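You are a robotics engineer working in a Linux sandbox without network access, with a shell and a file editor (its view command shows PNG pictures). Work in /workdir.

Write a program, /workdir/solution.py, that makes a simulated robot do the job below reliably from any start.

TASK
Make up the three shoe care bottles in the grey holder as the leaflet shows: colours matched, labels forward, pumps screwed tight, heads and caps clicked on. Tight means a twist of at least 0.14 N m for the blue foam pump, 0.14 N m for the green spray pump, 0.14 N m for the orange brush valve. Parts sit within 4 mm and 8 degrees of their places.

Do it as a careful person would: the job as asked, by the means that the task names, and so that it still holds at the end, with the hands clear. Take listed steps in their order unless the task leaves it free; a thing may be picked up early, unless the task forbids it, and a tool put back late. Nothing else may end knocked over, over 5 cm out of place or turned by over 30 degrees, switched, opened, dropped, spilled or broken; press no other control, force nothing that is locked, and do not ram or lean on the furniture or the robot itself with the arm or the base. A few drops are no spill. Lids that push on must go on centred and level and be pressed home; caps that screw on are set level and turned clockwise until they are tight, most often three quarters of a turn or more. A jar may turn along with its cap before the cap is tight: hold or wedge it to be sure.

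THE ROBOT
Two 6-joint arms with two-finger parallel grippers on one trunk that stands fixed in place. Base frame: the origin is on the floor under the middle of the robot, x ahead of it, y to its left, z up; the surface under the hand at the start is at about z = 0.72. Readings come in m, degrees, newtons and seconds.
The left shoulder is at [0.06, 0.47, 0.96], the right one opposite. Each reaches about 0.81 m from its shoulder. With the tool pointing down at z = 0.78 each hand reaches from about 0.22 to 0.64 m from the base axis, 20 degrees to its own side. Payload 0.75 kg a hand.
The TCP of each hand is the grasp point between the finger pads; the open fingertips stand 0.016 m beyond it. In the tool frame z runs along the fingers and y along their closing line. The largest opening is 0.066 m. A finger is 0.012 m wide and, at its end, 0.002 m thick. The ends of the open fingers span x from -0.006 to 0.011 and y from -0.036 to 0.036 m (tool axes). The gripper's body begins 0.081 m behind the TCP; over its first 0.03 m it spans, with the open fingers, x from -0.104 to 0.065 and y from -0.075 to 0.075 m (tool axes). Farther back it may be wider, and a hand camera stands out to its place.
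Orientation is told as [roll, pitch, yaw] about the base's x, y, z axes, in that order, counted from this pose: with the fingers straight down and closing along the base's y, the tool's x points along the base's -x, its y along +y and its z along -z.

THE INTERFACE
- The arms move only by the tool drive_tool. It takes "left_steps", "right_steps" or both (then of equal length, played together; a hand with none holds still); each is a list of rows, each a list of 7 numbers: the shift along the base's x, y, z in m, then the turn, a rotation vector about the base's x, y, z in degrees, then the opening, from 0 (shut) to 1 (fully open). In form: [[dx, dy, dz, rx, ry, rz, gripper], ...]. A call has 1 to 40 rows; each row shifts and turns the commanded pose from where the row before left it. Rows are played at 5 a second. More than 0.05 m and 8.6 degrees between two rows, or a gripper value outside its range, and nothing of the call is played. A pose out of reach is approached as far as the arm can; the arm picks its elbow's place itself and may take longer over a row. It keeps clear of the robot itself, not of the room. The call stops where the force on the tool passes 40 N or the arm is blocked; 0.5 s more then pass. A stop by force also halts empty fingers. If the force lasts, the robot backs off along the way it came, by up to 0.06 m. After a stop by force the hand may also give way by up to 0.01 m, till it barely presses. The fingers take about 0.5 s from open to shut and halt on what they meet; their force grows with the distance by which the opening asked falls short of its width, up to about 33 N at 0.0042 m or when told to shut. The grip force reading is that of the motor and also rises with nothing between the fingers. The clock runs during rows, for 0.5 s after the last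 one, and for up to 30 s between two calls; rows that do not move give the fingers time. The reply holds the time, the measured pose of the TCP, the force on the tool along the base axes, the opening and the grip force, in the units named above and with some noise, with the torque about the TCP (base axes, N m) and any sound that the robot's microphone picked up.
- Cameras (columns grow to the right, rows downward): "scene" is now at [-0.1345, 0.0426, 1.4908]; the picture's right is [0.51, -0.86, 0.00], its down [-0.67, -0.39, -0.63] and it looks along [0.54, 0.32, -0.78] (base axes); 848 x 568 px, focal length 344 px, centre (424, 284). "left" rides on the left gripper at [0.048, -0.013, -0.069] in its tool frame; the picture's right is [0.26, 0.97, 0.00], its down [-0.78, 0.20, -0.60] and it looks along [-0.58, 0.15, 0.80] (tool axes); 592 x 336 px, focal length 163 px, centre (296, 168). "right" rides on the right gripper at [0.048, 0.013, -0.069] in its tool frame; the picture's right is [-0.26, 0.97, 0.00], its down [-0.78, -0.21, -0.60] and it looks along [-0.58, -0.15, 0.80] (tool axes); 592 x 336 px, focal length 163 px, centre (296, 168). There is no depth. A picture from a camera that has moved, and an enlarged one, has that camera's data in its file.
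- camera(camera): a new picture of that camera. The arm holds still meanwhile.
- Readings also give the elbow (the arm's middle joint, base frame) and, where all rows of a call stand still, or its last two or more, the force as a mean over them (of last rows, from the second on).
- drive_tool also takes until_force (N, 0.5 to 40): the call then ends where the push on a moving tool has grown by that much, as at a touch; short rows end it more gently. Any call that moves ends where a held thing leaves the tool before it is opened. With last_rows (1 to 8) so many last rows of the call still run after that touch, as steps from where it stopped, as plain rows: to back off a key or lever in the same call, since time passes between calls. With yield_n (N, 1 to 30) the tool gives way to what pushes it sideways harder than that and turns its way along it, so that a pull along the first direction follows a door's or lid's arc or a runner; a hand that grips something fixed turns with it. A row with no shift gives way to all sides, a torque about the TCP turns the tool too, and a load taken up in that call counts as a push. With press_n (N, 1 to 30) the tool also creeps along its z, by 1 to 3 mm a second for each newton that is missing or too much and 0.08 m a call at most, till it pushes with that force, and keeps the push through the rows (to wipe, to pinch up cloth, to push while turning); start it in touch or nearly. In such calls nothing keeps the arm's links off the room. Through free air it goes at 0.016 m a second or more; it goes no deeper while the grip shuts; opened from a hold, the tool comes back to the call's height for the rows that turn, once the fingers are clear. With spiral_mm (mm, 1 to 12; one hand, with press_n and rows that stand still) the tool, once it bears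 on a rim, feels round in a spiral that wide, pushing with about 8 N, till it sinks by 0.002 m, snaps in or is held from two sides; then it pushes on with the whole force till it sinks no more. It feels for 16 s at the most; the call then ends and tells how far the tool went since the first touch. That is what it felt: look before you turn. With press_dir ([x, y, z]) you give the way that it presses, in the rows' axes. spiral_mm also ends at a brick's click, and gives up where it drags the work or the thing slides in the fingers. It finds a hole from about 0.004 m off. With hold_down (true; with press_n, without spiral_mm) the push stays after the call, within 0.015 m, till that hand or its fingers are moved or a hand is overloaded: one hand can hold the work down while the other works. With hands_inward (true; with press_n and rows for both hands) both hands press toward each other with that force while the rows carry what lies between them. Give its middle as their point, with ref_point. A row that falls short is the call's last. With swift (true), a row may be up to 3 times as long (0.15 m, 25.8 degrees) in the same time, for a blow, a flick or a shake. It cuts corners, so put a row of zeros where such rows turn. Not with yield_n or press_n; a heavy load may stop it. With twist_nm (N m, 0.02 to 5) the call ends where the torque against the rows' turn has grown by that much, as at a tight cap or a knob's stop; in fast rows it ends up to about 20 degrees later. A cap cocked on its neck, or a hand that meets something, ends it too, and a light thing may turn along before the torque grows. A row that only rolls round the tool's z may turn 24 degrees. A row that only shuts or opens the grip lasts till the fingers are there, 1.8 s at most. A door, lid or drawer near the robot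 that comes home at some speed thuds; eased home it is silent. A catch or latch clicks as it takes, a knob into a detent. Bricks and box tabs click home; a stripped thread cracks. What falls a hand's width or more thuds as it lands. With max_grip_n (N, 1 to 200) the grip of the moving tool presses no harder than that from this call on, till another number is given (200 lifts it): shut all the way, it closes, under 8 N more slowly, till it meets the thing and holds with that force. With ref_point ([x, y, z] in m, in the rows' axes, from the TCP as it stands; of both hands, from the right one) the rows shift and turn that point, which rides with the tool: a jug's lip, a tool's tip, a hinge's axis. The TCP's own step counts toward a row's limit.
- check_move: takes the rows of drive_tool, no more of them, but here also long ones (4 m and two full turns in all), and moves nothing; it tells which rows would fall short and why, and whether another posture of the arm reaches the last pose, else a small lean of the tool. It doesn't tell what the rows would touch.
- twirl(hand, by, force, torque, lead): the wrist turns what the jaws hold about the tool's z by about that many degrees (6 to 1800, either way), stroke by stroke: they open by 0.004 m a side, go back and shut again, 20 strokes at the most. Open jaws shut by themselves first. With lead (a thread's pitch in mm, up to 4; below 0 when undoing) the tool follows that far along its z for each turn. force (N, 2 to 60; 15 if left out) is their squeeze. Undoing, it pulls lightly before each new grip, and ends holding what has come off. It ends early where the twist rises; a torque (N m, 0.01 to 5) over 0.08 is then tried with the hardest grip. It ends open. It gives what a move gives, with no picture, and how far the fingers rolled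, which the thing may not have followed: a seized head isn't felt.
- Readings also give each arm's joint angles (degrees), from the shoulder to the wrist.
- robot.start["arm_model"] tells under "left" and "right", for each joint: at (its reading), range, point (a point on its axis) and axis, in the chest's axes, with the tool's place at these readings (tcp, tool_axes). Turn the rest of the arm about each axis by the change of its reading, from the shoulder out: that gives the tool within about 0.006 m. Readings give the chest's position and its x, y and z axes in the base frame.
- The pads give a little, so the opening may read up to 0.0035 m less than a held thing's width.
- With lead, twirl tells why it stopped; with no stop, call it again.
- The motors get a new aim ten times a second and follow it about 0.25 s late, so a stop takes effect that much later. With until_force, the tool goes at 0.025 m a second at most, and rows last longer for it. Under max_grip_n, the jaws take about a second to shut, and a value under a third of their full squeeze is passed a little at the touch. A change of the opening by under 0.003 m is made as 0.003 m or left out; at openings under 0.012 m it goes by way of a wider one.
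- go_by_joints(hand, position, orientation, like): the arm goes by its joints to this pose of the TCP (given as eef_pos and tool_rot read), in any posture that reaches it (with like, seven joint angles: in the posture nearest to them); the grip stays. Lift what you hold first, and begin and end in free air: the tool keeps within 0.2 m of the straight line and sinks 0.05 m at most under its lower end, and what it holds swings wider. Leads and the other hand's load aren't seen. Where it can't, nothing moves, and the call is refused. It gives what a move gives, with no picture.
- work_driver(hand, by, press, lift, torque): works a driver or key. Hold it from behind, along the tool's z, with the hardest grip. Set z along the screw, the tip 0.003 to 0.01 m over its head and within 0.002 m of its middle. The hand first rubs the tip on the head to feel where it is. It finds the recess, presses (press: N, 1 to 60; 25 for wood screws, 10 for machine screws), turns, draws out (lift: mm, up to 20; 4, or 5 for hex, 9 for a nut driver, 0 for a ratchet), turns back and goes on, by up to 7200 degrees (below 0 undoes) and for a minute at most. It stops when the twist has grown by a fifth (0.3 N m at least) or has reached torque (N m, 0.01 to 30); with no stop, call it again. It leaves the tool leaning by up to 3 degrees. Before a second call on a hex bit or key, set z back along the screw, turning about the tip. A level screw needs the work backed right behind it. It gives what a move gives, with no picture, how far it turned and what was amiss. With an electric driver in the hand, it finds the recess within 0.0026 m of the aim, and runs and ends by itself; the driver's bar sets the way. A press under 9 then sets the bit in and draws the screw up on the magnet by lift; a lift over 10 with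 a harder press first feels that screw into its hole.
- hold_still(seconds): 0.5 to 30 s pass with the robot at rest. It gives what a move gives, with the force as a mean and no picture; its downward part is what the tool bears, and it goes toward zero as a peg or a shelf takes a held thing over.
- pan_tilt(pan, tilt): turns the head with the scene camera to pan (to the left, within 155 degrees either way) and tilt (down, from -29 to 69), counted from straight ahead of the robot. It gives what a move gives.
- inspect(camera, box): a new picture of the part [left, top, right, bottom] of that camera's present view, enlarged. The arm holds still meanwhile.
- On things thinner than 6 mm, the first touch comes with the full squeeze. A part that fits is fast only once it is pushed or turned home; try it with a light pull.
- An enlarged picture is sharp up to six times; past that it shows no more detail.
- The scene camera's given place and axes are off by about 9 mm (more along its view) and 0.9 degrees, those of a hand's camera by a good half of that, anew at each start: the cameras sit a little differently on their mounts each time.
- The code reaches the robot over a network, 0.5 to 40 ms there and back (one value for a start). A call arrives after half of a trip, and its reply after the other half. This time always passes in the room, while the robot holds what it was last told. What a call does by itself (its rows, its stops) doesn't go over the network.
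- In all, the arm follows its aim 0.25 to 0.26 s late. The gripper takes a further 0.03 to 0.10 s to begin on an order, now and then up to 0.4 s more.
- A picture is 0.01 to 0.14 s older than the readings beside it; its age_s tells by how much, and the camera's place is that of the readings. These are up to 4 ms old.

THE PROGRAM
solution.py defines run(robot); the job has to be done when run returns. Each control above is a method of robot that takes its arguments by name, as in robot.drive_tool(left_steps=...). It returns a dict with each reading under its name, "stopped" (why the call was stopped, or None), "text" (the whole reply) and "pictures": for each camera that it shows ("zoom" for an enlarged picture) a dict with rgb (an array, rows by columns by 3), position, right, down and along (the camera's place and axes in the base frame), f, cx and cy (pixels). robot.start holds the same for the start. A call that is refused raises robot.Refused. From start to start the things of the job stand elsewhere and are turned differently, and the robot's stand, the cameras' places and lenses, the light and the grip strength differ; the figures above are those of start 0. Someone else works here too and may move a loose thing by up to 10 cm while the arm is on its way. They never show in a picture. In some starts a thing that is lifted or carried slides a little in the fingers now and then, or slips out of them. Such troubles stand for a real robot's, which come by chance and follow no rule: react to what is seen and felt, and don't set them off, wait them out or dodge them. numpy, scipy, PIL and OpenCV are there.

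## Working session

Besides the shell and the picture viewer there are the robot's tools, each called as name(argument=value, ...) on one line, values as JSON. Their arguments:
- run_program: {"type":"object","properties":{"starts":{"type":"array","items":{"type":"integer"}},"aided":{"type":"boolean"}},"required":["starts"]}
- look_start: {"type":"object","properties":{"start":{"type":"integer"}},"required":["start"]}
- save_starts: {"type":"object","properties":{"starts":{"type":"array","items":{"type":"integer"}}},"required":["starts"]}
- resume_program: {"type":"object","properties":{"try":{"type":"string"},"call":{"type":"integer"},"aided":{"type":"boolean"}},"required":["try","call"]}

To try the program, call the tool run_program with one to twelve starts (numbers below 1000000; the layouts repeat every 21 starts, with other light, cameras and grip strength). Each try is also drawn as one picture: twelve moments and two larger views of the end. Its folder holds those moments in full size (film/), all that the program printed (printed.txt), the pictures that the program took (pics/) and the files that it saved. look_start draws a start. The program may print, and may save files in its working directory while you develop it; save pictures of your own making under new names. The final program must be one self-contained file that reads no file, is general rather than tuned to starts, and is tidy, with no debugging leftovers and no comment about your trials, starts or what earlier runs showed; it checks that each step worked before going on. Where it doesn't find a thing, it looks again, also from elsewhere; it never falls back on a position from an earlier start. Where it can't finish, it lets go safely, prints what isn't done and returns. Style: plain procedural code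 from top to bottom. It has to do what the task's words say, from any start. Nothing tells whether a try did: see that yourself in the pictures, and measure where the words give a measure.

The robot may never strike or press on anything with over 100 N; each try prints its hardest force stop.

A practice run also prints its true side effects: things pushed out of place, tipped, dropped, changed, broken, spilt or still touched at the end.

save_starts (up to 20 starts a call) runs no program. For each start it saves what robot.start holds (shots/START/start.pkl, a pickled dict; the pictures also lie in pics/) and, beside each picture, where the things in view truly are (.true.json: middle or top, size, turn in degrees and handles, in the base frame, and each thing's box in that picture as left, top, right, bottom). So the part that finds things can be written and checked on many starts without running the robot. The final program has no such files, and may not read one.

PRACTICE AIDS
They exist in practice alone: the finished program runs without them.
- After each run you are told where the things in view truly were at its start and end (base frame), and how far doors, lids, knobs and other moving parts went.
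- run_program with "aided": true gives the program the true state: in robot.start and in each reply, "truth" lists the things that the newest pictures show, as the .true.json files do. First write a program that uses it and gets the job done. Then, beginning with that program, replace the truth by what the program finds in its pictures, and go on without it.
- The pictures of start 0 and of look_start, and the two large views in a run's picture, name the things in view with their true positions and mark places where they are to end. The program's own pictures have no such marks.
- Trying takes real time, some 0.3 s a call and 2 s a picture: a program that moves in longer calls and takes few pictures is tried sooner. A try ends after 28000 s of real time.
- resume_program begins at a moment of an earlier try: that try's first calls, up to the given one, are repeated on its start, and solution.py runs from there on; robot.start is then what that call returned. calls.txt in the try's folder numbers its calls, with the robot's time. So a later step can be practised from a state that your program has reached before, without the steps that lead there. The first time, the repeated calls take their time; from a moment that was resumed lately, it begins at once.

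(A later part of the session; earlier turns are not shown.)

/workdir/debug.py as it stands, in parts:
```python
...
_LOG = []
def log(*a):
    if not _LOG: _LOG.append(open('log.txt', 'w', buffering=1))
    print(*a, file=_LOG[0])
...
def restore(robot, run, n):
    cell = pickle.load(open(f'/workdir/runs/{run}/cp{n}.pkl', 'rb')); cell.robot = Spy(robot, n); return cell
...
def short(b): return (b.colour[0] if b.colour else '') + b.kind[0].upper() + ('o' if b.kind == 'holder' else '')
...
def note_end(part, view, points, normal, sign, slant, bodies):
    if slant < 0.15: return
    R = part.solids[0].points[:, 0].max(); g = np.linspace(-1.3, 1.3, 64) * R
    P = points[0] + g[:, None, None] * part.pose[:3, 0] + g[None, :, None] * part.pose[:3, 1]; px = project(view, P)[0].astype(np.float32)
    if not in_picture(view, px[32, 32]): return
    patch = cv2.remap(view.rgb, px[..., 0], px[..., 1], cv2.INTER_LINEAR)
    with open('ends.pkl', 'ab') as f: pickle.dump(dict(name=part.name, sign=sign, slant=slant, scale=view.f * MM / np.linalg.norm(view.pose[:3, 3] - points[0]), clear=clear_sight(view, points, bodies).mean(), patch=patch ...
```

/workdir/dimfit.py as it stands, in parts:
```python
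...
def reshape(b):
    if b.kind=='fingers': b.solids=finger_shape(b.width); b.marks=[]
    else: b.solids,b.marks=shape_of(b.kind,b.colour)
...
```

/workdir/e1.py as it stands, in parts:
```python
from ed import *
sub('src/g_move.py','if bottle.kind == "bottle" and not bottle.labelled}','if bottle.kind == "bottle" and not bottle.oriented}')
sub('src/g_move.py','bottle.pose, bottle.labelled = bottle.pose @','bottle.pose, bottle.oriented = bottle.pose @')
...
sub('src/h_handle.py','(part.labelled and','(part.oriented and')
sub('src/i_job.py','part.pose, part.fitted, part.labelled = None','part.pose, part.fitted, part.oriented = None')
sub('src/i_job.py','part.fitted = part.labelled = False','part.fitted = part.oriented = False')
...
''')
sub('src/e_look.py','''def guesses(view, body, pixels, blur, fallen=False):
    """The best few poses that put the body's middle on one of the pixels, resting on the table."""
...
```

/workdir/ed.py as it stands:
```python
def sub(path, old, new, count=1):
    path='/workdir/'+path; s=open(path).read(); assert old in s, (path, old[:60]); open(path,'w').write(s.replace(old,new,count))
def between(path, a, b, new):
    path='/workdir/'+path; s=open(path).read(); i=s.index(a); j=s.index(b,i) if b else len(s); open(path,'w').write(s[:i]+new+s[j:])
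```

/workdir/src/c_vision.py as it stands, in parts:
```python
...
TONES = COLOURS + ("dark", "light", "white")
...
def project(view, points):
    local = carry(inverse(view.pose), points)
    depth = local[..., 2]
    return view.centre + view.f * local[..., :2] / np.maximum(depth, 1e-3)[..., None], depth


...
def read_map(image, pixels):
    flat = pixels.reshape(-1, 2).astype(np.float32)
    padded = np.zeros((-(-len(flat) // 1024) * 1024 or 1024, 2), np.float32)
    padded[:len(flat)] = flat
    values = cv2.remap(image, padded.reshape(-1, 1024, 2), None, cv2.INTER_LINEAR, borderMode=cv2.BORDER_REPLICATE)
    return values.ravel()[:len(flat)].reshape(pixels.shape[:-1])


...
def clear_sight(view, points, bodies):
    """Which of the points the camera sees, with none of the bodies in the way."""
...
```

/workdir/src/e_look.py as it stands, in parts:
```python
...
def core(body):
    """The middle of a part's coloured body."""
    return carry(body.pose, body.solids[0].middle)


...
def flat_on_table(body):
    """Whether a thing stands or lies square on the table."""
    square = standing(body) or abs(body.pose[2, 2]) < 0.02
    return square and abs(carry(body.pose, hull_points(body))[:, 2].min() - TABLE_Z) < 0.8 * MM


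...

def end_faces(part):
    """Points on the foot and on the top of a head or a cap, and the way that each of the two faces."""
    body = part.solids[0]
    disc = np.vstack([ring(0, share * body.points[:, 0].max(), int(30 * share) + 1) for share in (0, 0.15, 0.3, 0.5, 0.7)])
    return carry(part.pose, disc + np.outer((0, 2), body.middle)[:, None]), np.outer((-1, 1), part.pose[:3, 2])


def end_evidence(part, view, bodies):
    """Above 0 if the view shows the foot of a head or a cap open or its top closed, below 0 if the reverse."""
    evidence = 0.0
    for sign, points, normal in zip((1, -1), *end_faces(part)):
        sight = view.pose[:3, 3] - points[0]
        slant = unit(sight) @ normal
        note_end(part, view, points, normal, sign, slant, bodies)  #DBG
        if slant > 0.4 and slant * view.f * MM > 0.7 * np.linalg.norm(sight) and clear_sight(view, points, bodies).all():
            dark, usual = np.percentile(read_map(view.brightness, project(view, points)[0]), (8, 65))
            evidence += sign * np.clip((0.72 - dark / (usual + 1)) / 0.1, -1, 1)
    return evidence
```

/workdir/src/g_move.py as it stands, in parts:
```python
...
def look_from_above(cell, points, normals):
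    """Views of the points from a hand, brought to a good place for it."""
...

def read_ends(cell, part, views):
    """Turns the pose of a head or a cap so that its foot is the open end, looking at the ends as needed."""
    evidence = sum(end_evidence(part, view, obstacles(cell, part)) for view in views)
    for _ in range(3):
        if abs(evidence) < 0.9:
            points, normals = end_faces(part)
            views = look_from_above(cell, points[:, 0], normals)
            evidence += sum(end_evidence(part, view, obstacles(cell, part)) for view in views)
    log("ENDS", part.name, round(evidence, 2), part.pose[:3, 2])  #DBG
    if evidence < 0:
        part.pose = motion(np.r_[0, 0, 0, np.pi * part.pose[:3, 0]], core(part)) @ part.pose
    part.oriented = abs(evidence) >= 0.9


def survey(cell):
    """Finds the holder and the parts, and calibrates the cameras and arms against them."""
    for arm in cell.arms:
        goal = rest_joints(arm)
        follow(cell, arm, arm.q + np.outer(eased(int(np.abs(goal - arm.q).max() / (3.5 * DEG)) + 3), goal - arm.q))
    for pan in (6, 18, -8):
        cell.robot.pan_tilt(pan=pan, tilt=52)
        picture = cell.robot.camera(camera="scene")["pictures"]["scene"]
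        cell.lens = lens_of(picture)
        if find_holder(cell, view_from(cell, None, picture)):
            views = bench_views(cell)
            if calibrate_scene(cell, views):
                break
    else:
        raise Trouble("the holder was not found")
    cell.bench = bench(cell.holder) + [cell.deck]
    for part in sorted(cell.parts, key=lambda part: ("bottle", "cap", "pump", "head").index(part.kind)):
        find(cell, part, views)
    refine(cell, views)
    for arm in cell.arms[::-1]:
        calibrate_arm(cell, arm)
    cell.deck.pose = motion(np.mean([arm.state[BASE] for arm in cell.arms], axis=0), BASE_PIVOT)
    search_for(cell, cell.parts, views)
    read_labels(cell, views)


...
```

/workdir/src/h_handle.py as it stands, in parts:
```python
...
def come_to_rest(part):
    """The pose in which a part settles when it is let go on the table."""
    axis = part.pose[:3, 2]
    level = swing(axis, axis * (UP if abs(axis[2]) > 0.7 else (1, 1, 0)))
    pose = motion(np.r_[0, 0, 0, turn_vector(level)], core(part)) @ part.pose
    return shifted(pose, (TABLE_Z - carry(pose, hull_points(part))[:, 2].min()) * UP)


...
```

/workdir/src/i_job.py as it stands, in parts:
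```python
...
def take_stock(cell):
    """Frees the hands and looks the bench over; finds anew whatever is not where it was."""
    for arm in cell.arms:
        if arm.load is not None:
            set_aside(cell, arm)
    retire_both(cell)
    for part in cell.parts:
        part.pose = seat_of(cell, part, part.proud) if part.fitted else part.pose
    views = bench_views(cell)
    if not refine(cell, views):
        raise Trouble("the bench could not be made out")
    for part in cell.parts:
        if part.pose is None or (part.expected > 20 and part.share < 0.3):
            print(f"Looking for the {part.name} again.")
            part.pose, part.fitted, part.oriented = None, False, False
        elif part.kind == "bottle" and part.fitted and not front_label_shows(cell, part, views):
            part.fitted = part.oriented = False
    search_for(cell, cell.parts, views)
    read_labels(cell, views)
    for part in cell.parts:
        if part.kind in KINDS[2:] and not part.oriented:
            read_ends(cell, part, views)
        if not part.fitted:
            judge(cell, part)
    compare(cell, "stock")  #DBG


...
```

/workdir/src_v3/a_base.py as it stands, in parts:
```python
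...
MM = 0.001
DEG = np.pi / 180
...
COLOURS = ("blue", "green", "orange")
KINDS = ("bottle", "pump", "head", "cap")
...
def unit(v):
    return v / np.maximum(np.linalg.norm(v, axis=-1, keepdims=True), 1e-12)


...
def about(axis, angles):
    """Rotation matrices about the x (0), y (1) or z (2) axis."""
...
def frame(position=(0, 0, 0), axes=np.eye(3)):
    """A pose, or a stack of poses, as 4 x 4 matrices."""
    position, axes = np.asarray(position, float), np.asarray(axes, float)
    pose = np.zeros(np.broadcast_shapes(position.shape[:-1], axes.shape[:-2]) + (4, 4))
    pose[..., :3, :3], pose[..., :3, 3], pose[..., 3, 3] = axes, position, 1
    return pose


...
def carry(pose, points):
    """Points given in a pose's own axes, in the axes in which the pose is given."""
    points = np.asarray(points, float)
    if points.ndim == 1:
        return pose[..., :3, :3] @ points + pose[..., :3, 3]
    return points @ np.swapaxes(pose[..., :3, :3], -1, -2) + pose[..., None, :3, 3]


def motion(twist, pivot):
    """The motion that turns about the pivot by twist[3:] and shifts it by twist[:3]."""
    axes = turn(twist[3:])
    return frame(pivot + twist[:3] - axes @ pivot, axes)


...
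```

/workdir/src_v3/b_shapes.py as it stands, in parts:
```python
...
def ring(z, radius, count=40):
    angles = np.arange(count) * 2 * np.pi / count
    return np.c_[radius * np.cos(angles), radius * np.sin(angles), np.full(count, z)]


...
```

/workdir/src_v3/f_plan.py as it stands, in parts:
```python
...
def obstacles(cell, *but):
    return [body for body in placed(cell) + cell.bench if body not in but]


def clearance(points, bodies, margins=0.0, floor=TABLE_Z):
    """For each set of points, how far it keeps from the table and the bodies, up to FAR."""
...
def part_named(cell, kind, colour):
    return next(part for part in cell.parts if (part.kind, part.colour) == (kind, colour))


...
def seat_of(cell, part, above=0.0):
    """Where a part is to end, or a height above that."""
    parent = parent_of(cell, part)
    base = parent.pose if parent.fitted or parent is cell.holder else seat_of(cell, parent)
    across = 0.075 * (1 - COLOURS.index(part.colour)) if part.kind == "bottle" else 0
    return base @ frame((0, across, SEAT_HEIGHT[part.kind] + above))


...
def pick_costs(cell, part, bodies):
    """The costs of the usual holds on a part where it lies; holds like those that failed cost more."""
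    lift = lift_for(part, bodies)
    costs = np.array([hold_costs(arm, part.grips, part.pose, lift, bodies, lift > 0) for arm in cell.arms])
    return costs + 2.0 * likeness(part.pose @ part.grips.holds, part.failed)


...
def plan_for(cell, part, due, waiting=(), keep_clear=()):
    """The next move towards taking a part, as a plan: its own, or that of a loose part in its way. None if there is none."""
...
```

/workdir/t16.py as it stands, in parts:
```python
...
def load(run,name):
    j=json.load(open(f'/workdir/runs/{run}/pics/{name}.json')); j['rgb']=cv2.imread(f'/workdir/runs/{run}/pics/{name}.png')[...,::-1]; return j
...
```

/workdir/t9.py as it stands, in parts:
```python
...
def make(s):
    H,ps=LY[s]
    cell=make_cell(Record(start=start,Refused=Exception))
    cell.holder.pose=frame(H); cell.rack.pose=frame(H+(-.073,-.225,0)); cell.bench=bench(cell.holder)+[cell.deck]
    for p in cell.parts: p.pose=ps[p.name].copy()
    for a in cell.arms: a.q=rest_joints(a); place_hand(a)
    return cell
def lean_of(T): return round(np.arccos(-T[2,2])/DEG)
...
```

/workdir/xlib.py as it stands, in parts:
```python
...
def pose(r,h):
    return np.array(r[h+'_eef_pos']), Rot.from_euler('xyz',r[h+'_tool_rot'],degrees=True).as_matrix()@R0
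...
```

```bash
cd /workdir && ls -la t3[2-8].py; head -c 1500 t38.py; ls runs/027_start0 | head -30; for k in 0 1 2 3 4 5 7 8; do echo == $k; grep -E "ENDS|PLAN|TROUBLE|DROP|CHECKPOINT" runs/027_start$k/log.txt | cut -c1-150 | head -40; done
```

```text
-rw-r--r-- 1 agent agent  858 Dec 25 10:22 t32.py
-rw-r--r-- 1 agent agent 2131 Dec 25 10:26 t33.py
-rw-r--r-- 1 agent agent 1373 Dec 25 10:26 t34.py
-rw-r--r-- 1 agent agent  857 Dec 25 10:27 t35.py
-rw-r--r-- 1 agent agent 1838 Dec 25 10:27 t36.py
-rw-r--r-- 1 agent agent 1009 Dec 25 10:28 t37.py
-rw-r--r-- 1 agent agent 1202 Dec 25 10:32 t38.py
exec(open('t29.py').read().replace("__name__=='__main__'","False"))
nz=np.array([.08,.1,.13,.13,.2,.15])
FR=np.array([.24,.15,.33,.083,.11,.22])*DEG; LF=np.array([0,.085,0,.08,0,0])*DEG; SG=np.array([0,.177,.17,.72,.47,0])*DEG
for name in arms:
  key=None; last=None
  for d in data:
    if d.name!=name: continue
    if key!=(d.s,d.seg):
        key=(d.s,d.seg); x=np.zeros(6); S=np.diag(np.r_[np.full(3,12*MM)**2,np.full(3,1.5*DEG)**2]); age=0
        why='start' if d.seg==0 else (last.stopped or 'reach')[:25]
        q=joints_for(arms[name],d.P[0]); M=links(arms[name],q-SG*weight_loads(arms[name],q)).tool
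        x0=np.r_[M[:3,3]-d.P[0][:3,3],turn_vector(d.P[0][:3,:3].T@M[:3,:3])]
    last=d
    S+=np.diag(np.r_[np.full(3,(.2*MM)**2),np.full(3,.02*DEG)**2])
    if not d.use or not d.ok.any(): continue
    P=d.P[-2]; qc=joints_for(arms[name],frame(P[:3,3]+x[:3],P[:3,:3]@turn(x[3:6])))
    pred=qc+SG*d.tau-d.sg*(FR+LF*np.abs(d.tau))
    H=np.linalg.inv(d.J)[d.ok]; e=(d.q-pred)[d.ok]; R=np.diag((nz*DEG)[d.ok]**2)
    C=H@S@H.T+R; m=e@np.linalg.solve(C,e)/len(e)
    C=H@S@H.T+R*max(1,m/2); K=S@H.T@np.linalg.inv(C); x=x+K@e; S=S-K@H@S; age+=1
    if age==4: print(name[0],key,why,tw(x-x0))
calls.txt
cp131.pkl
cp165.pkl
cp201.pkl
cp238.pkl
cp296.pkl
cp360.pkl
cp407.pkl
cp448.pkl
cp489.pkl
cp512.pkl
cp556.pkl
cp59.pkl
cp93.pkl
ends.pkl
film
film.png
fit001.jpg
fit002.jpg
fit003.jpg
fit004.jpg
fit005.jpg
fit006.jpg
fit007.jpg
fit008.jpg
fit009.jpg
fit010.jpg
fit011.jpg
fit012.jpg
fit013.jpg
== 0
DROP blue cap [421 -83 811] [-0.29 0.6 0.74]
ENDS blue cap -1.25 [0.47 -0.89 -0]
CHECKPOINT 59 stock
PLAN blue cap left cost 9.8  from [-0.47 0.89 0] to [0 0 1] t 122.3
TROUBLE the fingers met something at the blue cap
ENDS blue cap 1.09 [-0.46 0.89 0]
CHECKPOINT 93 stock
PLAN blue cap left cost 11.9  from [-0.46 0.89 0] to [0 0 1] t 170.6
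TROUBLE the fingers met something at the blue cap
ENDS blue cap 1.02 [-0.46 0.89 0]
CHECKPOINT 131 stock
PLAN blue cap left cost 14.0  from [-0.46 0.89 0] to [0 0 1] t 220.2
TROUBLE the fingers met something at the blue cap
ENDS blue cap 0.94 [-0.46 0.89 0]
CHECKPOINT 165 stock
PLAN blue cap left cost 16.0  from [-0.46 0.89 0] to [0 0 1] t 267.9
TROUBLE the fingers met something at the blue cap
ENDS blue cap 1.07 [-0.46 0.89 0]
CHECKPOINT 201 stock
PLAN blue cap left cost 17.9  from [-0.46 0.89 0] to [0 0 1] t 317.2
TROUBLE the fingers met something at the blue cap
ENDS blue cap 1.04 [-0.46 0.89 0]
CHECKPOINT 238 stock
PLAN blue cap right cost 5.7  from [-0.46 0.89 0] to [0.5 0.87 0] t 368.2
ENDS blue cap 0.89 [0.5 0.86 0]
CHECKPOINT 296 stock
PLAN blue cap right cost 5.5  from [0.5 0.86 0] to [0.5 0.87 0] t 457.6
DROP green cap [341 209 808] [0.31 -0.56 0.77]
ENDS blue cap 1.0 [0.5 0.86 -0]
ENDS green cap -1.0 [-0.02 1 -0.02]
CHECKPOINT 360 stock
PLAN green cap left cost 5.5  from [-0.02 1 -0.02] to [0.5 0.87 0] t 568.0
ENDS green cap -1.0 [0.51 0.86 -0]
CHECKPOINT 407 stock
PLAN green cap left cost 5.7  from [-0.51 -0.86 0] to [0.5 0.87 0] t 650.2
ENDS green cap 1.0 [0.51 0.86 -0]
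CHECKPOINT 448 stock
PLAN green cap left cost 5.2  from [0.51 0.86 -0] to [0 0 1] t 713.0
ENDS green cap 1.0 [0 0 1]
CHECKPOINT 489 stock
== 1
DROP green cap [432 -190 809] [-0.35 0.41 0.84]
ENDS green cap 4.0 [0 0 1]
CHECKPOINT 55 stock
DROP green head [372 -62 796] [0.51 -0.1 0.85]
ENDS green head -1.0 [-0 0 1]
CHECKPOINT 85 stock
PLAN green head right cost 9.7  from [0 -0 -1] to [0 1 0] t 166.2
ENDS green head 1.0 [-0 1 0]
CHECKPOINT 128 stock
PLAN green head right cost 5.2  from [0 -1 -0] to [0 0 1] t 239.4
ENDS green head -2.0 [0 0 1]
CHECKPOINT 176 stock
PLAN green head right cost 7.1  from [-0 -0 -1] to [0 1 0] t 316.7
ENDS green head 2.0 [-0 1 -0]
CHECKPOINT 223 stock
PLAN green head right cost 5.8  from [-0 1 -0] to [-0.5 -0.87 0] t 393.0
ENDS green head 1.0 [-0.51 -0.86 0]
CHECKPOINT 268 stock
PLAN green head right cost 5.1  from [-0.51 -0.86 0] to [0 0 1] t 465.6
ENDS green head 2.0 [0 0 1]
CHECKPOINT 312 stock
TROUBLE the orange cap is not where it was
ENDS orange cap 2.0 [0 0 1]
CHECKPOINT 327 stock
DROP blue cap [301 -128 809] [0.58 -0.38 0.72]
ENDS blue cap 1.0 [0.84 -0.54 -0]
CHECKPOINT 354 stock
PLAN blue cap right cost 5.2  from [-0.84 0.54 0] to [0.5 -0.87 0] t 599.3
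ENDS blue cap 0.43 [0.49 -0.87 -0]
CHECKPOINT 408 stock
PLAN blue cap right cost 5.2  from [0.49 -0.87 -0] to [-0 -1 0] t 685.2
ENDS blue cap -0.68 [-0 -1 0]
CHECKPOINT 461 stock
PLAN blue cap right cost 5.2  from [0 1 -0] to [0.5 -0.87 0] t 759.1
ENDS blue cap 0.76 [0.48 -0.88 0]
CHECKPOINT 509 stock
PLAN blue cap right cost 5.1  from [0.48 -0.88 0] to [0.5 -0.87 0] t 828.5
ENDS blue cap 1.0 [0.49 -0.87 0]
CHECKPOINT 554 stock
PLAN blue cap right cost 5.1  from [0.49 -0.87 0] to [0.5 -0.87 0] t 895.5
== 2
DROP blue cap [302 -197 811] [-0.67 0.22 0.71]
ENDS blue cap 0.99 [0.91 -0.42 -0]
CHECKPOINT 60 stock
PLAN blue cap right cost 7.1  from [0.91 -0.42 -0] to [0 1 0] t 128.1
ENDS blue cap -0.52 [0.01 1 0]
CHECKPOINT 111 stock
PLAN blue cap left cost 6.0  from [-0.01 -1 -0] to [0 1 0] t 206.3
ENDS blue cap 1.0 [-0.01 1 -0]
CHECKPOINT 159 stock
PLAN blue cap left cost 4.3  from [-0.01 1 -0] to [0 0 1] t 292.8
ENDS blue cap 1.65 [0 -0 1]
CHECKPOINT 202 stock
PLAN blue cap left cost 8.8  from [0 0 -1] to [-0 -1 0] t 357.9
ENDS blue cap 0.93 [-0.01 -1 0]
CHECKPOINT 254 stock
PLAN blue cap left cost 8.5  from [-0.01 -1 0] to [0 0 1] t 442.3
ENDS blue cap 1.0 [0 -0 1]
CHECKPOINT 304 stock
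DROP blue head [352 40 798] [0.61 0.31 0.73]
ENDS blue head 1.0 [0 -0 -1]
CHECKPOINT 328 stock
NOPLAN blue head
CHECKPOINT 340 stock
NOPLAN blue head
CHECKPOINT 352 stock
NOPLAN blue head
CHECKPOINT 364 stock
NOPLAN blue head
CHECKPOINT 376 stock
NOPLAN blue head
CHECKPOINT 388 stock
NOPLAN blue head
CHECKPOINT 400 stock
NOPLAN blue head
DROP orange head [295 31 797] [-0.5 -0.04 0.86]
ENDS orange head -0.45 [-0.99 -0.17 0]
CHECKPOINT 435 stock
PLAN orange head right cost 6.7  from [0.99 0.17 -0] to [0.5 -0.87 0] t 852.1
ENDS orange head 1.34 [0.48 -0.88 0]
CHECKPOINT 474 stock
== 3
DROP blue cap [476 75 808] [-0.59 -0.35 0.72]
ENDS blue cap -1.0 [0.23 0.42 0.88]
CHECKPOINT 56 stock
PLAN blue bottle left cost 6.1 pinch from [-0 0 1] to [0 0 1] t 128.6
ENDS blue cap -1.0 [0.04 0.55 0.83]
CHECKPOINT 111 stock
PLAN blue cap left cost 6.9  from [-0.04 -0.55 -0.83] to [0.5 0.87 0] t 241.2
TROUBLE the blue cap is not where it was
ENDS blue cap -1.02 [0.69 0.71 0.11]
CHECKPOINT 141 stock
PLAN orange head right cost 5.0  from [-0 0 1] to [0 0 1] t 318.5
ENDS orange head -0.82 [0 -0 1]
CHECKPOINT 194 stock
PLAN blue cap left cost 5.0 pinch from [-0.74 -0.68 0.05] to [-0.87 -0.5 0] t 420.2
ENDS orange head 1.0 [0 -0 -1]
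ENDS blue cap 1.56 [-0.96 -0.26 0]
CHECKPOINT 239 stock
PLAN blue cap left cost 4.0  from [-0.96 -0.26 0] to [0 0 1] t 514.1
ENDS blue cap 4.0 [-0 0 1]
CHECKPOINT 274 stock
DROP orange cap [408 -18 809] [-0.73 0.46 0.51]
ENDS orange cap 1.0 [0 -0 1]
CHECKPOINT 301 stock
DROP green head [342 -322 798] [0.59 -0.38 0.71]
TROUBLE not found: green head
TROUBLE not found: green head
TROUBLE not found: green head
TROUBLE not found: green head
TROUBLE not found: green head
TROUBLE not found: green head
TROUBLE not found: green head
== 4
DROP green head [402 -16 803] [0.64 -0.47 0.6]
ENDS green head 1.0 [-0.97 0.25 -0]
CHECKPOINT 57 stock
PLAN green head right cost 6.1  from [-0.97 0.25 -0] to [-0.5 0.87 0] t 126.7
ENDS green head 2.0 [-0.52 0.85 0]
CHECKPOINT 99 stock
PLAN green head right cost 5.9  from [-0.52 0.85 0] to [-0.87 0.5 0] t 199.6
ENDS green head 1.66 [-0.86 0.5 0]
CHECKPOINT 141 stock
PLAN green head right cost 6.6  from [-0.86 0.5 0] to [0 0 1] t 262.6
ENDS green head 2.0 [0 0 1]
CHECKPOINT 186 stock
DROP orange head [402 143 796] [-0.27 -0.61 0.74]
ENDS orange head -1.0 [-0.99 0.11 0]
CHECKPOINT 210 stock
PLAN orange head left cost 8.5  from [-0.99 0.11 0] to [-0.87 -0.5 0] t 377.5
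ENDS orange head -2.0 [-0.89 -0.45 -0]
CHECKPOINT 250 stock
PLAN orange head left cost 6.4  from [0.89 0.45 0] to [-0.5 -0.87 0] t 449.5
ENDS orange head 0.0 [-0.42 -0.91 -0]
CHECKPOINT 297 stock
PLAN orange head left cost 6.1  from [-0.42 -0.91 -0] to [-0.87 -0.5 0] t 532.1
ENDS orange head -2.0 [-0.86 -0.52 0]
CHECKPOINT 334 stock
PLAN orange head left cost 6.7  from [0.86 0.52 -0] to [-0.5 -0.87 0] t 590.9
ENDS orange head 1.0 [-0.5 -0.86 -0]
CHECKPOINT 380 stock
PLAN orange head left cost 6.1  from [-0.5 -0.86 -0] to [-0.87 -0.5 0] t 667.5
ENDS orange head 1.35 [-0.86 -0.51 -0]
CHECKPOINT 421 stock
PLAN orange head left cost 6.1  from [-0.86 -0.51 -0] to [-0.87 -0.5 0] t 737.2
ENDS orange head 1.64 [-0.86 -0.5 -0]
CHECKPOINT 466 stock
PLAN orange head left cost 8.6  from [-0.86 -0.5 -0] to [0 0 1] t 813.9
== 5
DROP blue head [310 116 801] [-0.85 -0.31 0.43]
ENDS blue head 2.0 [0 0 1]
CHECKPOINT 64 stock
DROP blue cap [309 261 810] [0.51 0.46 0.73]
TROUBLE not found: blue head, blue cap
TROUBLE not found: blue head
TROUBLE not found: blue head, blue cap
TROUBLE not found: blue head, blue cap
TROUBLE not found: blue head, blue cap
TROUBLE not found: blue head, blue cap
TROUBLE not found: blue head, blue cap
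== 7
DROP blue cap [294 188 810] [-0.42 -0.63 0.66]
ENDS blue cap 2.0 [0.51 0.86 -0]
CHECKPOINT 55 stock
PLAN blue cap left cost 5.9  from [0.51 0.86 -0] to [0.5 0.87 0] t 109.8
ENDS blue cap 1.76 [0.5 0.87 -0]
CHECKPOINT 97 stock
PLAN blue cap left cost 5.5  from [0.5 0.87 -0] to [0 0 1] t 177.6
ENDS blue cap 3.0 [-0 -0 1]
CHECKPOINT 146 stock
DROP blue head [353 -93 798] [-0.28 0.57 0.77]
ENDS blue head 3.0 [0 -0 -1]
CHECKPOINT 177 stock
NOPLAN blue head
CHECKPOINT 189 stock
NOPLAN blue head
CHECKPOINT 201 stock
NOPLAN blue head
CHECKPOINT 213 stock
NOPLAN blue head
CHECKPOINT 225 stock
NOPLAN blue head
CHECKPOINT 237 stock
NOPLAN blue head
CHECKPOINT 249 stock
NOPLAN blue head
DROP green head [266 -64 798] [0.47 0.32 0.83]
TROUBLE not found: green head
TROUBLE not found: green head
TROUBLE not found: green head
TROUBLE not found: green head
TROUBLE not found: green head
TROUBLE not found: green head
TROUBLE not found: green head
== 8
DROP blue cap [344 83 809] [0.63 0.01 0.77]
ENDS blue cap 1.48 [-0.92 0.38 0]
CHECKPOINT 58 stock
PLAN blue cap left cost 5.2  from [-0.92 0.38 0] to [-0.87 -0.5 0] t 125.2
ENDS blue cap 0.9 [-0.87 -0.5 0]
CHECKPOINT 110 stock
PLAN blue cap right cost 6.0  from [-0.87 -0.5 0] to [0 0 1] t 201.9
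ENDS blue cap 2.0 [-0 -0 1]
CHECKPOINT 156 stock
DROP green cap [378 -188 810] [-0.67 0.17 0.73]
ENDS green cap 1.46 [0.92 -0.4 -0]
CHECKPOINT 187 stock
PLAN green cap right cost 5.6  from [-0.92 0.4 0] to [0 0 1] t 320.2
ENDS green cap 0.47 [0 0 1]
CHECKPOINT 235 stock
PLAN green cap right cost 6.2  from [-0 0 -1] to [0.5 -0.87 0] t 403.0
ENDS green cap 0.41 [0.5 -0.87 -0]
CHECKPOINT 285 stock
PLAN green cap right cost 5.4  from [0.5 -0.87 -0] to [0 0 1] t 490.1
ENDS green cap 2.0 [0 0 1]
CHECKPOINT 325 stock
DROP orange head [432 -146 821] [-0.17 0.69 0.7]
ENDS orange head -1.0 [0 0 1]
CHECKPOINT 351 stock
NOPLAN orange head
CHECKPOINT 363 stock
NOPLAN orange head
CHECKPOINT 375 stock
NOPLAN orange head
CHECKPOINT 387 stock
NOPLAN orange head
CHECKPOINT 399 stock
NOPLAN orange head
CHECKPOINT 411 stock
NOPLAN orange head
CHECKPOINT 423 stock
NOPLAN orange head
DROP orange cap [240 63 811] [0.47 0.43 0.77]
ENDS orange cap -1.0 [0.21 0.98 -0]
CHECKPOINT 457 stock
```

```bash
cd /workdir && export OMP_NUM_THREADS=1 && cat > t40.py <<'E'
import pickle,cv2,numpy as np,sys
ok=pickle.load(open('ends_ok.pkl','rb'))
g=np.linspace(-1.3,1.3,64); r=np.hypot(g[:,None],g[None])
caps=[d for d in ok if 'cap' in d['name']]
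print(len(ok),len(caps))
from scipy.ndimage import map_coordinates
def samp(p,rad,n=24):
    a=np.arange(n)*2*np.pi/n
    xy=(np.c_[rad*np.cos(a),rad*np.sin(a)]+1.3)/2.6*63
    return map_coordinates(p,xy.T,order=1)
for d in caps:
    v=d['patch'].max(2).astype(float)
    inner=samp(v,.68); rim=np.max([samp(v,x) for x in (.86,.92,.98)],axis=0)
    d['f']=np.percentile(inner/(rim+1),25)
caps.sort(key=lambda d:d['f'])
ims=[]
for i,d in enumerate(caps):
    im=np.zeros((98,76,3),'uint8'); im[:74,:74]=cv2.resize(d['patch'][...,::-1],(74,74))
    cv2.putText(im,'%.2f %.2f'%(d['f'],d['ratio']),(0,84),0,.38,(255,255,255),1); cv2.putText(im,'%d s%.1f %.1f'%(i,d['slant'],d['scale']),(0,96),0,.33,(0,255,255),1); ims.append(im)
C=20
while len(ims)%C: ims.append(ims[0]*0)
cv2.imwrite('v/a.png',np.vstack([np.hstack(ims[i:i+C]) for i in range(0,len(ims),C)]))
E
python3 t40.py
```

```text
173 122
```

View /workdir/v/a.png

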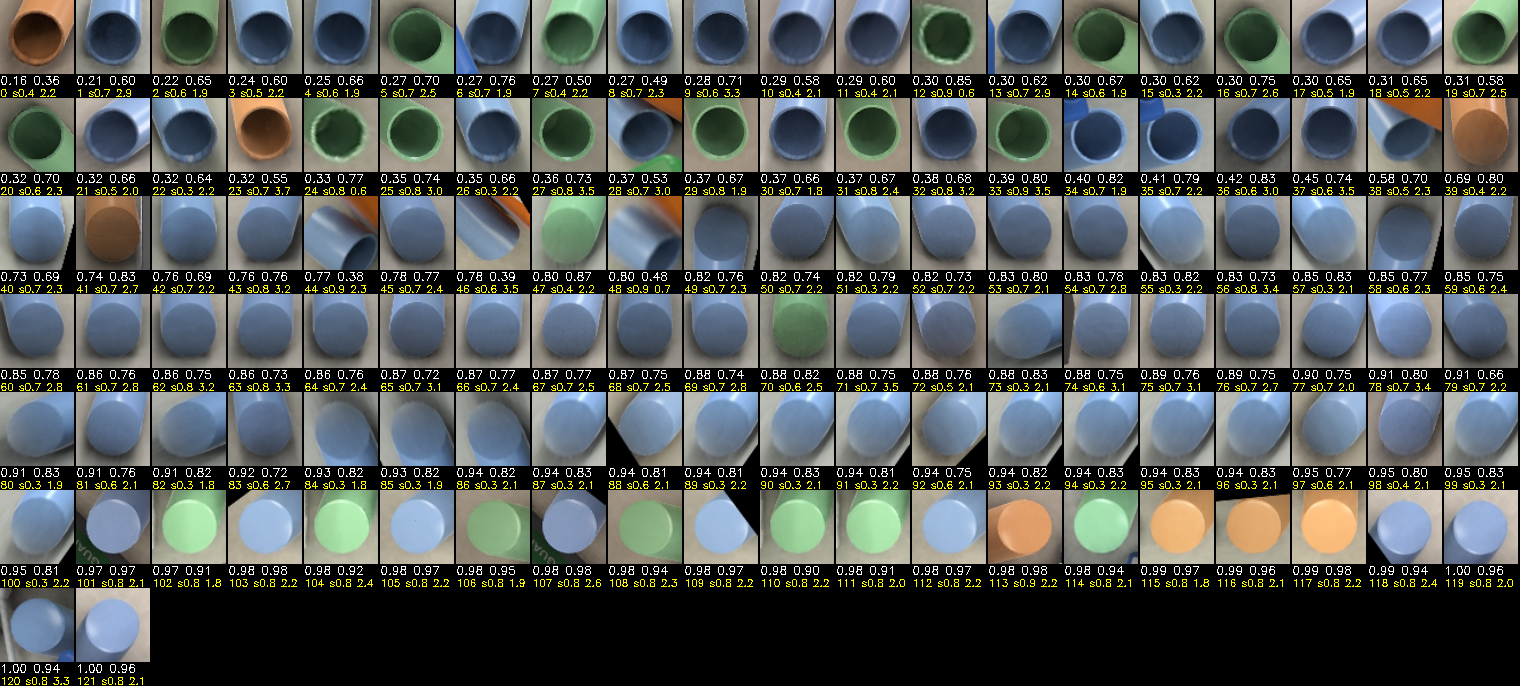

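```bash
cd /workdir && export OMP_NUM_THREADS=1 && cat > t41.py <<'E'
import pickle,cv2,numpy as np,sys
ok=pickle.load(open('ends_ok.pkl','rb'))
caps=[d for d in ok if 'head' in d['name']]
from scipy.ndimage import map_coordinates
def samp(p,rad,n=24):
    a=np.arange(n)*2*np.pi/n
    xy=(np.c_[rad*np.cos(a),rad*np.sin(a)]+1.3)/2.6*63
    return map_coordinates(p,xy.T,order=1)
for d in caps:
    v=d['patch'].max(2).astype(float); s=(d['patch'].max(2)-d['patch'].min(2))/(v+1)
    inner=samp(v,.17); rim=np.max([samp(v,x) for x in (.5,.6,.7)],axis=0)
    d['f']=np.percentile(inner/(rim+1),25); d['s']=np.median(samp(s,.6))
caps.sort(key=lambda d:(d['name'][0]=='o',d['f']))
ims=[]
for i,d in enumerate(caps):
    im=np.zeros((124,100,3),'uint8'); im[:98,:98]=cv2.resize(d['patch'][...,::-1],(98,98))
    cv2.putText(im,'%.2f sat %.2f'%(d['f'],d['s']),(0,110),0,.38,(255,255,255),1); cv2.putText(im,'%d s%.1f %.1f'%(i,d['slant'],d['scale']),(0,122),0,.33,(0,255,255),1); ims.append(im)
C=13
while len(ims)%C: ims.append(ims[0]*0)
cv2.imwrite('v/a.png',np.vstack([np.hstack(ims[i:i+C]) for i in range(0,len(ims),C)]))
E
python3 t41.py
```

```text
(no output)
```

View /workdir/v/a.png

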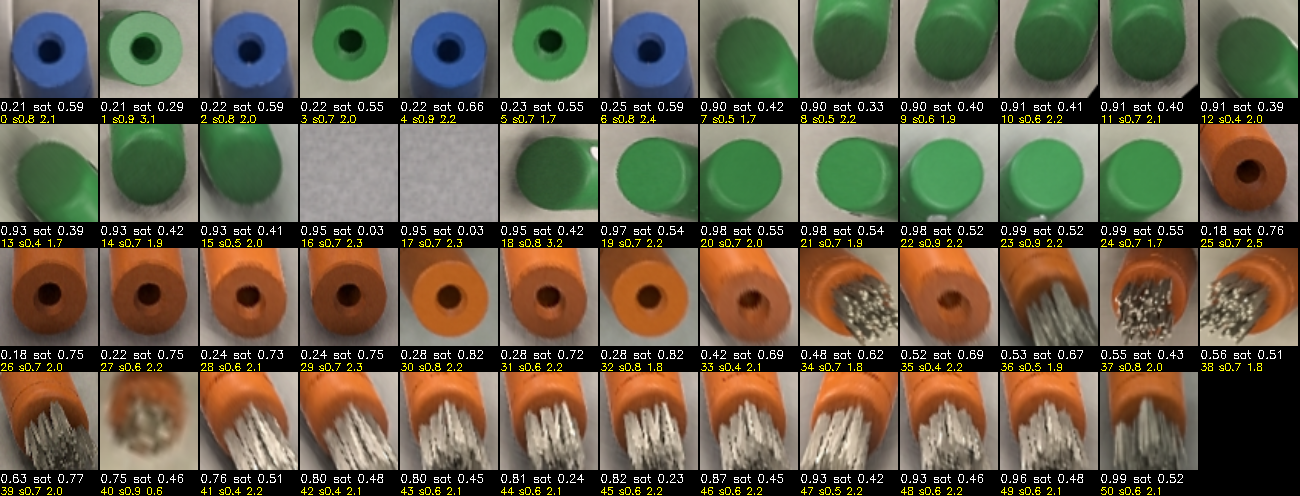

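```bash
cd /workdir && export OMP_NUM_THREADS=1 && cat > e_.py <<'E'
from ed import *
between('src/e_look.py','def end_faces(part):',None,'''def end_faces(part):
    """Rings of points on the foot and on the top of a head or a cap, and the way that each of the two faces.

    Were the end open, its first ring would lie in the hollow and the others on the rim.
    """
    body = part.solids[0]
    shares = (0.17, 0.5, 0.6, 0.7) if part.kind == "head" else (0.68, 0.86, 0.92, 0.98)
    rings = np.array([[ring(z, share * body.points[:, 0].max(), 24) for share in shares] for z in (0, 2 * body.middle[2])])
    return carry(part.pose, rings), np.outer((-1, 1), part.pose[:3, 2])


def end_evidence(part, view, bodies):
    """Above 0 if the view shows the foot of a head or a cap open or its top closed, below 0 if the reverse."""
    evidence = 0.0
    for sign, rings, normal in zip((1, -1), *end_faces(part)):
        sight = view.pose[:3, 3] - rings[0].mean(0)
        slant, pixels = unit(sight) @ normal, project(view, rings)[0]
        note_end(part, view, rings[0].mean(0)[None], normal, sign, slant, bodies)  #DBG
        if slant > 0.42 and slant * view.f * MM > 0.7 * np.linalg.norm(sight) and clear_sight(view, rings.reshape(-1, 3), bodies).all():
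            brightness = read_map(view.brightness, pixels)
            contrast = np.percentile(brightness[0] / (brightness[1:].max(0) + 1), 25)
            bristles = len(part.solids) > 1 and np.mean(read_map(view.maps[TONES.index(part.colour)], pixels[1:]) < 0.15) > 0.12
            evidence += sign * (-1 if bristles else np.clip((0.58 - contrast) / 0.12, -1, 1))
    return evidence
''')
between('src/g_move.py','def read_ends(','def survey(','''def read_ends(cell, part, views):
    """Turns the pose of a head or a cap so that its foot is the open end, looking at the ends as needed."""
    evidence = sum(end_evidence(part, view, obstacles(cell, part)) for view in views)
    for _ in range(3):
        if abs(evidence) < 0.9:
            rings, normals = end_faces(part)
            views = look_from_above(cell, rings.mean((1, 2)), normals)
            evidence += sum(end_evidence(part, view, obstacles(cell, part)) for view in views if part.share > 0.5)
    log("ENDS", part.name, round(evidence, 2), part.pose[:3, 2])  #DBG
    if evidence < -0.5:
        on_table = flat_on_table(part)
        part.pose = motion(np.r_[0, 0, 0, np.pi * part.pose[:3, 0]], core(part)) @ part.pose
        part.pose = come_to_rest(part) if on_table else part.pose
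    part.oriented = abs(evidence) >= 0.9


''')
sub('src/i_job.py','if part.kind in KINDS[2:] and not part.oriented:','if part.kind in KINDS[2:] and not (part.oriented or part.fitted):')
E
python3 e_.py && cat dev.py && cat > t42.py <<'E'
from t9 import *
import dev; dev._LOG.append(open('/dev/null','w'))
def case(seed):
    rng=np.random.default_rng(seed); s=int(rng.integers(20)); cell=make(s)
    kind=('head','cap')[seed%2]; colour=COLOURS[rng.integers(3)]; part=part_named(cell,kind,colour)
    for p in cell.parts:
        if p is part: break
        p.pose=seat_of(cell,p); p.fitted=True
    axes=about(1,np.pi) if seed%4>=2 else about(2,rng.uniform(0,7))@about(1,np.pi/2)
    while True:
        part.pose=frame(carry(cell.holder.pose,(rng.uniform(-.2,.05),rng.uniform(-.35,.25),0)),axes); part.pose=come_to_rest(part)
        if clearance(carry(part.pose,part.skin)[None],obstacles(cell,part),floor=0)[0]>0: break
    return cell,part,s
if __name__=='__main__':
  for seed in range(int(sys.argv[1]),int(sys.argv[2])):
    cell,part,s=case(seed); t=time.time(); out=['%s%s%s'%(short(part),((core(part)-cell.holder.pose[:3,3])/MM).round()[:2],part.pose[:3,2].round(1))]
    for n in range(8):
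        if part.fitted: break
        plan=plan_for(cell,part,True)
        if not plan: out.append('NOPLAN'); break
        p=plan.part; p.pose=plan.pose; p.fitted=plan.final; tilt=round(np.arccos(p.pose[2,2])/DEG)
        if not plan.final: p.pose=come_to_rest(p)
        out.append('%s%s%s:%s%d>t%d(%.1f)'%(short(p),'' if plan.final else '~','' if plan.lift is None else 'P',plan.arm.name[0],lean_of(plan.tool),tilt,plan.cost))
    print(seed,s,'OK' if part.fitted else 'FAIL',' '.join(out),'%.0fs'%(time.time()-t),flush=True)
E
(python3 t42.py 0 20 > v/a.txt &  python3 t42.py 20 40 > v/b.txt; wait); cat v/a.txt v/b.txt
```

```text
import glob,pickle,sys,time,json,os
exec(''.join(open(f).read() for f in sorted(glob.glob('/workdir/src/*.py')))+'\n'+open('/workdir/debug.py').read())
def truth_things(truth):
    out={}
    for t in truth:
        n=t['name']; c=[k for k in COLOURS if k in n]
        if not c: continue
        kind='bottle' if 'bottle' in n else 'cap' if 'cap' in n else 'head' if ('head' in n or 'button' in n) else 'pump' if ('pump' in n or 'valve' in n) else None
        if kind is None or 'size' not in t: continue
        if kind=='bottle' and t['size'][2]>0.11: continue
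        b=thing(kind,c[0]); b.truth=t
        b.pose=frame(np.array(t['centre'])-UP*t['size'][2]/2,about(2,(t['yaw']+90)*DEG))
        out[b.name]=b
    return out
0 17 OK gH[-193 -332][-0.3 0.9 0] gH:l80>t0(3.1) 0s
1 9 OK gC[-145 226][0.9 0.4 0] gC:l70>t0(0.9) 0s
2 16 OK bH[-177 10][0 0 -1] bH~:l50>t90(7.2) bH:l70>t0(1.3) 6s
3 16 OK bC[-141 131][0 0 -1] bC~:l50>t90(5.4) bC:l60>t0(0.7) 5s
4 14 OK oH[38 -304][-0.9 -0.4 0] gC~:r30>t0(3.7) oH~P:r32>t0(4.0) oH:r30>t0(1.3) 7s
5 13 OK oC[-170 -132][0.8 -0.6 0] oC:r80>t0(1.2) 0s
6 8 OK gH[-114 -129][0 0 -1] gH~:l50>t90(7.5) gH:l70>t0(1.3) 5s
7 18 OK gC[-144 -170][0 0 -1] gC~:r50>t90(6.7) gC:r80>t0(1.4) 7s
8 14 OK bH[-113 128][0.8 0.6 0] bH:l80>t0(1.4) 0s
9 8 OK oC[-58 135][-0.4 0.9 0] oC:l80>t0(1.1) 0s
10 15 OK oH[-148 147][0 0 -1] oH~:l50>t90(6.4) oH:l70>t0(1.3) 6s
11 2 OK bC[-75 11][0 0 -1] bC~:l50>t90(6.2) bC:l50>t0(0.8) 5s
12 12 OK bH[-24 -278][0.9 0.3 0] bH~P:r46>t90(6.2) bH:r70>t0(1.7) 4s
13 17 OK oC[-162 212][1 -0.3 0] oC:l50>t0(0.6) 0s
14 3 OK oH[-110 72][0 0 -1] oH~:l50>t90(7.3) oH:r50>t0(1.6) 6s
15 18 OK oC[-189 -7][0 0 -1] oC~:l50>t90(5.4) oC:l60>t0(0.7) 8s
16 10 OK gH[-54 -336][-1 0.1 0] gH:r80>t0(1.7) 0s
17 14 OK oC[-138 -100][0.4 0.9 0] oC:r90>t0(1.6) 0s
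18 17 FAIL gH[-21 -182][0 0 -1] NOPLAN 8s
19 11 OK gC[-185 -164][0 0 -1] gC~:r50>t90(6.0) gC:r70>t0(0.9) 6s
20 17 OK bH[-178 -37][-1 -0.1 0] bH:l70>t0(3.5) 0s
21 6 OK oC[-32 -314][-0.5 -0.9 0] oC:r50>t0(0.7) 0s
22 15 OK gH[-150 -297][0 0 -1] gH~:r50>t90(8.2) gH:r80>t0(2.6) 8s
23 0 OK oC[-40 -273][0 0 -1] oC~:r30>t90(8.4) oC:l80>t0(1.1) 9s
24 7 OK bH[-65 -43][-1 0.3 0] bH:l70>t0(1.3) 0s
25 10 OK bC[-126 -129][1 0 0] bC~:r10>t90(5.2) bC:l60>t0(0.8) 7s
26 17 OK gH[-141 -309][0 0 -1] gH~:r50>t90(8.7) gH:l70>t0(1.4) 7s
27 0 OK oC[-122 -277][0 0 -1] oC~:r50>t90(6.0) oC:l80>t0(1.1) 6s
28 13 OK oH[-2 -331][1 -0.1 0] oH~P:r11>t90(5.6) oH:r50>t0(1.3) 4s
29 18 OK bC[-186 -345][-0.9 -0.4 0] bC~:r0>t90(5.6) bC:l50>t0(0.7) 5s
30 2 OK bH[-93 -295][0 0 -1] bH~:r52>t90(10.3) bH:l90>t0(2.3) 7s
31 10 OK oC[-183 54][0 0 -1] oC~:r50>t90(5.7) oC:r70>t0(0.8) 6s
32 17 OK bH[-112 -163][-0.6 -0.8 0] bH:l90>t0(4.8) 1s
33 17 OK gC[-66 -149][-0.7 -0.7 0] gC:l80>t0(3.8) 0s
34 1 OK bH[-3 178][0 0 -1] bH~:l50>t90(7.0) bH:l70>t0(1.3) 6s
35 2 OK gC[-85 211][0 0 -1] gC~:l50>t90(5.5) gC:l60>t0(0.7) 5s
36 7 OK bH[-75 178][-0.9 0.3 0] bH:l80>t0(2.3) 0s
37 3 OK oC[-184 52][-0.1 -1 0] oC:r70>t0(0.8) 0s
38 4 OK gH[-138 82][0 0 -1] gH~:l50>t90(7.3) gH:l70>t0(1.3) 5s
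39 19 OK gC[-123 -2][0 0 -1] gC~:r50>t90(8.0) gC:r80>t0(0.9) 5s
```

```bash
cd /workdir && export OMP_NUM_THREADS=1 && cat > t43.py <<'E'
from t9 import *
import dev; dev._LOG.append(sys.stdout)
for run,n,name in (('027_start2',328,'blue head'),('027_start7',177,'blue head'),('027_start8',351,'orange head')):
    cell=restore(None,run,n); part=[p for p in cell.parts if p.name==name][0]
    print(run,(core(part)-cell.holder.pose[:3,3])/MM,core(part),part.pose[:3,2],flat_on_table(part))
    c=pick_costs(cell,part,obstacles(cell,part))
    lean=np.array([lean_of(h[0]) for h in part.grips.holds])
    print([(int(l),round(x,1)) for l,x in zip(lean,c.min((0,2))) if np.isfinite(x)], lean)
    for due in (True,False):
        plan=plan_for(cell,part,due); print(plan and (plan.part.name,plan.cost,plan.pose[:3,2]))
E
python3 t43.py; grep -n "" runs/027_start0/log.txt | sed -n '/PLAN blue cap left cost 9.8/,/TROUBLE/p' | cut -c1-220 | head -60
```

```text
94:PLAN blue cap left cost 9.8  from [-0.47 0.89 0] to [0 0 1] t 122.3
95:  #61  129.0 l 22 [372.9 -36.6 789.7] w43.0 g 0.0 F [0.2 0.6 -0.2] T [-0.01 0.03 0.01]  
96:      err [0.05 -0.08 -0.01 -1.07 0.04 0.98] way [-1 1 -1 1 -1 -1] [0 1 -0.3]
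97:FIT 14 l[-1.8 -0 1.1 -0.1 0.5 -0.3] r[0.9 -0.6 0.1 0.4 0 0]  gP:119/184 bH:39/52 bC:191/210 gP[-0.5 0 -0 0 0 -0.8] bH[0.9 0.1 0 -0 0 -0]
98:room 2.9 2.9 opening 42.9
99:  #64  131.5 l  8 [394.3 -48.8 767.4] w43.0 g 0.0 F [-0.9 0.8 0.4] T [0.03 -0.03 0.03]  
100:      err [0.09 -0.18 0.34 -0.04 0.02 0.01] way [1 1 -1 -1 -1 1] [0.4 1.8 -0.2]
101:FIT 15 l[-0.4 -0.3 -0.1 0.2 -0 -0] r[0.5 -0.6 -0.5 0.1 0 0.1]  gP:84/145 bH:61/66 bC:181/210
102:room 2.9 2.9 opening 42.9
103:  #67  133.1 l  4 [394.6 -50.7 768.8] w43.0 g 0.0 F [0.7 -0.9 -0.3] T [0.02 -0.02 -0.02]  
104:      err [-0.01 -0.02 -0.05 0.63 0.19 -0.62] way [0 0 0 1 -1 0] [0.8 -0.4 1.3]
105:    settled True 1 1.2
106:  #68  135.7 l  9 [412.3 -64.5 750.8] w43.0 g 0.0 F [-0.9 0.6 -0.5] T [-0.02 0.01 -0.02]  
107:      err [-0.2 -0.37 0.2 0.76 0.01 -0.75] way [1 1 -1 -1 -1 1] [-1.3 -1.9 3.8]
108:  #69  137.0 l  4 [412.5 -64.3 749.7] w42.8 g 0.1 F [0.6 -1.8 2.3] T [-0.04 -0.02 0.02]  
109:      err [-0.13 -0.2 -0.03 0.23 -0.05 -0.23] way [1 1 0 0 0 0] [-0.9 -1.8 2.7]
110:  #70  138.3 l  4 [413 -64.3 749.6] w42.8 g 0.0 F [1 -0.5 2.6] T [-0.1 -0.03 0.02]  
111:      err [-0.13 -0.17 -0.08 0.27 0.11 -0.37] way [1 1 0 0 0 0] [-0.5 -1.6 2.8]
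112:  #71  139.8 l  4 [414.2 -64.5 751.2] w43.0 g 0.1 F [-0.1 0 0.2] T [0.03 0.04 -0.04]  
113:      err [-0.05 -0.19 -0.45 -0.64 0.28 0.46] way [0 1 0 0 1 0] [1 -2 4.4]
114:  #72  141.3 l  4 [414 -63.9 749.7] w42.8 g 0.1 F [0.4 -1.3 1.6] T [-0.13 0 0.02]  
115:      err [-0.02 -0.19 -0.02 0.5 0.11 -0.55] way [0 1 0 -1 0 0] [0.7 -0.9 2.9]
116:  #73  142.7 l  4 [414.4 -64.2 749.8] w42.8 g 0.1 F [0.8 -2.7 0.5] T [-0.08 0.01 0.01]  
117:      err [-0.03 -0.19 -0.04 0.64 0.08 -0.74] way [0 1 0 0 0 0] [0.7 -1.2 3.1]
118:  #74  144.0 l  4 [413.9 -63.9 749.6] w42.8 g 0.0 F [0.5 -2.1 1.8] T [-0.13 0.01 -0.05]  
119:      err [-0.01 -0.06 -0.34 -0.47 0.02 0.55] way [0 0 1 0 0 0] [0.4 -1.6 2.3]
120:  #75  145.3 l  4 [414.3 -64.1 749.8] w42.9 g 0.1 F [0.9 -1.1 0.3] T [-0.03 0.04 -0.05]  
121:      err [0.02 -0.24 0.04 0.61 -0.06 -0.51] way [0 1 0 0 0 0] [0.7 -1.1 3.1]
122:  #76  146.6 l  4 [414.4 -63.9 749.9] w43.0 g 0.0 F [0.5 0 -0.4] T [0 0.01 -0.01]  
123:      err [0.04 -0.19 -0.29 -0.74 0.15 0.72] way [0 1 0 -1 0 0] [1.1 -1 3.2]
124:  #77  147.9 l  4 [414.1 -63.9 749.6] w42.8 g 0.0 F [1.1 -2.1 1.7] T [-0.13 -0.03 0.02]  
125:      err [0.01 -0.24 0.01 0.17 -0.06 0.06] way [0 1 0 -1 0 0] [0.4 -1 2.8]
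126:  #78  149.2 l  4 [414.1 -63.9 749.7] w42.9 g 0.0 F [1.4 -1 0] T [-0.04 0.02 -0.05]  
127:      err [-0.08 -0.18 -0.13 -0.01 0.28 0.05] way [0 1 0 0 0 0] [0.4 -1 3]
128:    settled False 10 2.5
129:  #79  152.0 l 11 [373.8 -36.6 791.6] w43.0 g 0.0 F [0 -0.5 0.1] T [0.01 0 -0.02]  
130:      err [0.15 -0.21 0.1 -0.1 -0.04 -0.04] way [-1 -1 1 1 1 -1] [1.3 0.7 1.6]
131:TROUBLE the fingers met something at the blue capTraceback (most recent call last):
  File "/workdir/t43.py", line 4, in <module>
    cell=restore(None,run,n); part=[p for p in cell.parts if p.name==name][0]
  File "<string>", line 2388, in restore
  File "<string>", line 2374, in __init__
AttributeError: 'NoneType' object has no attribute 'start'
```

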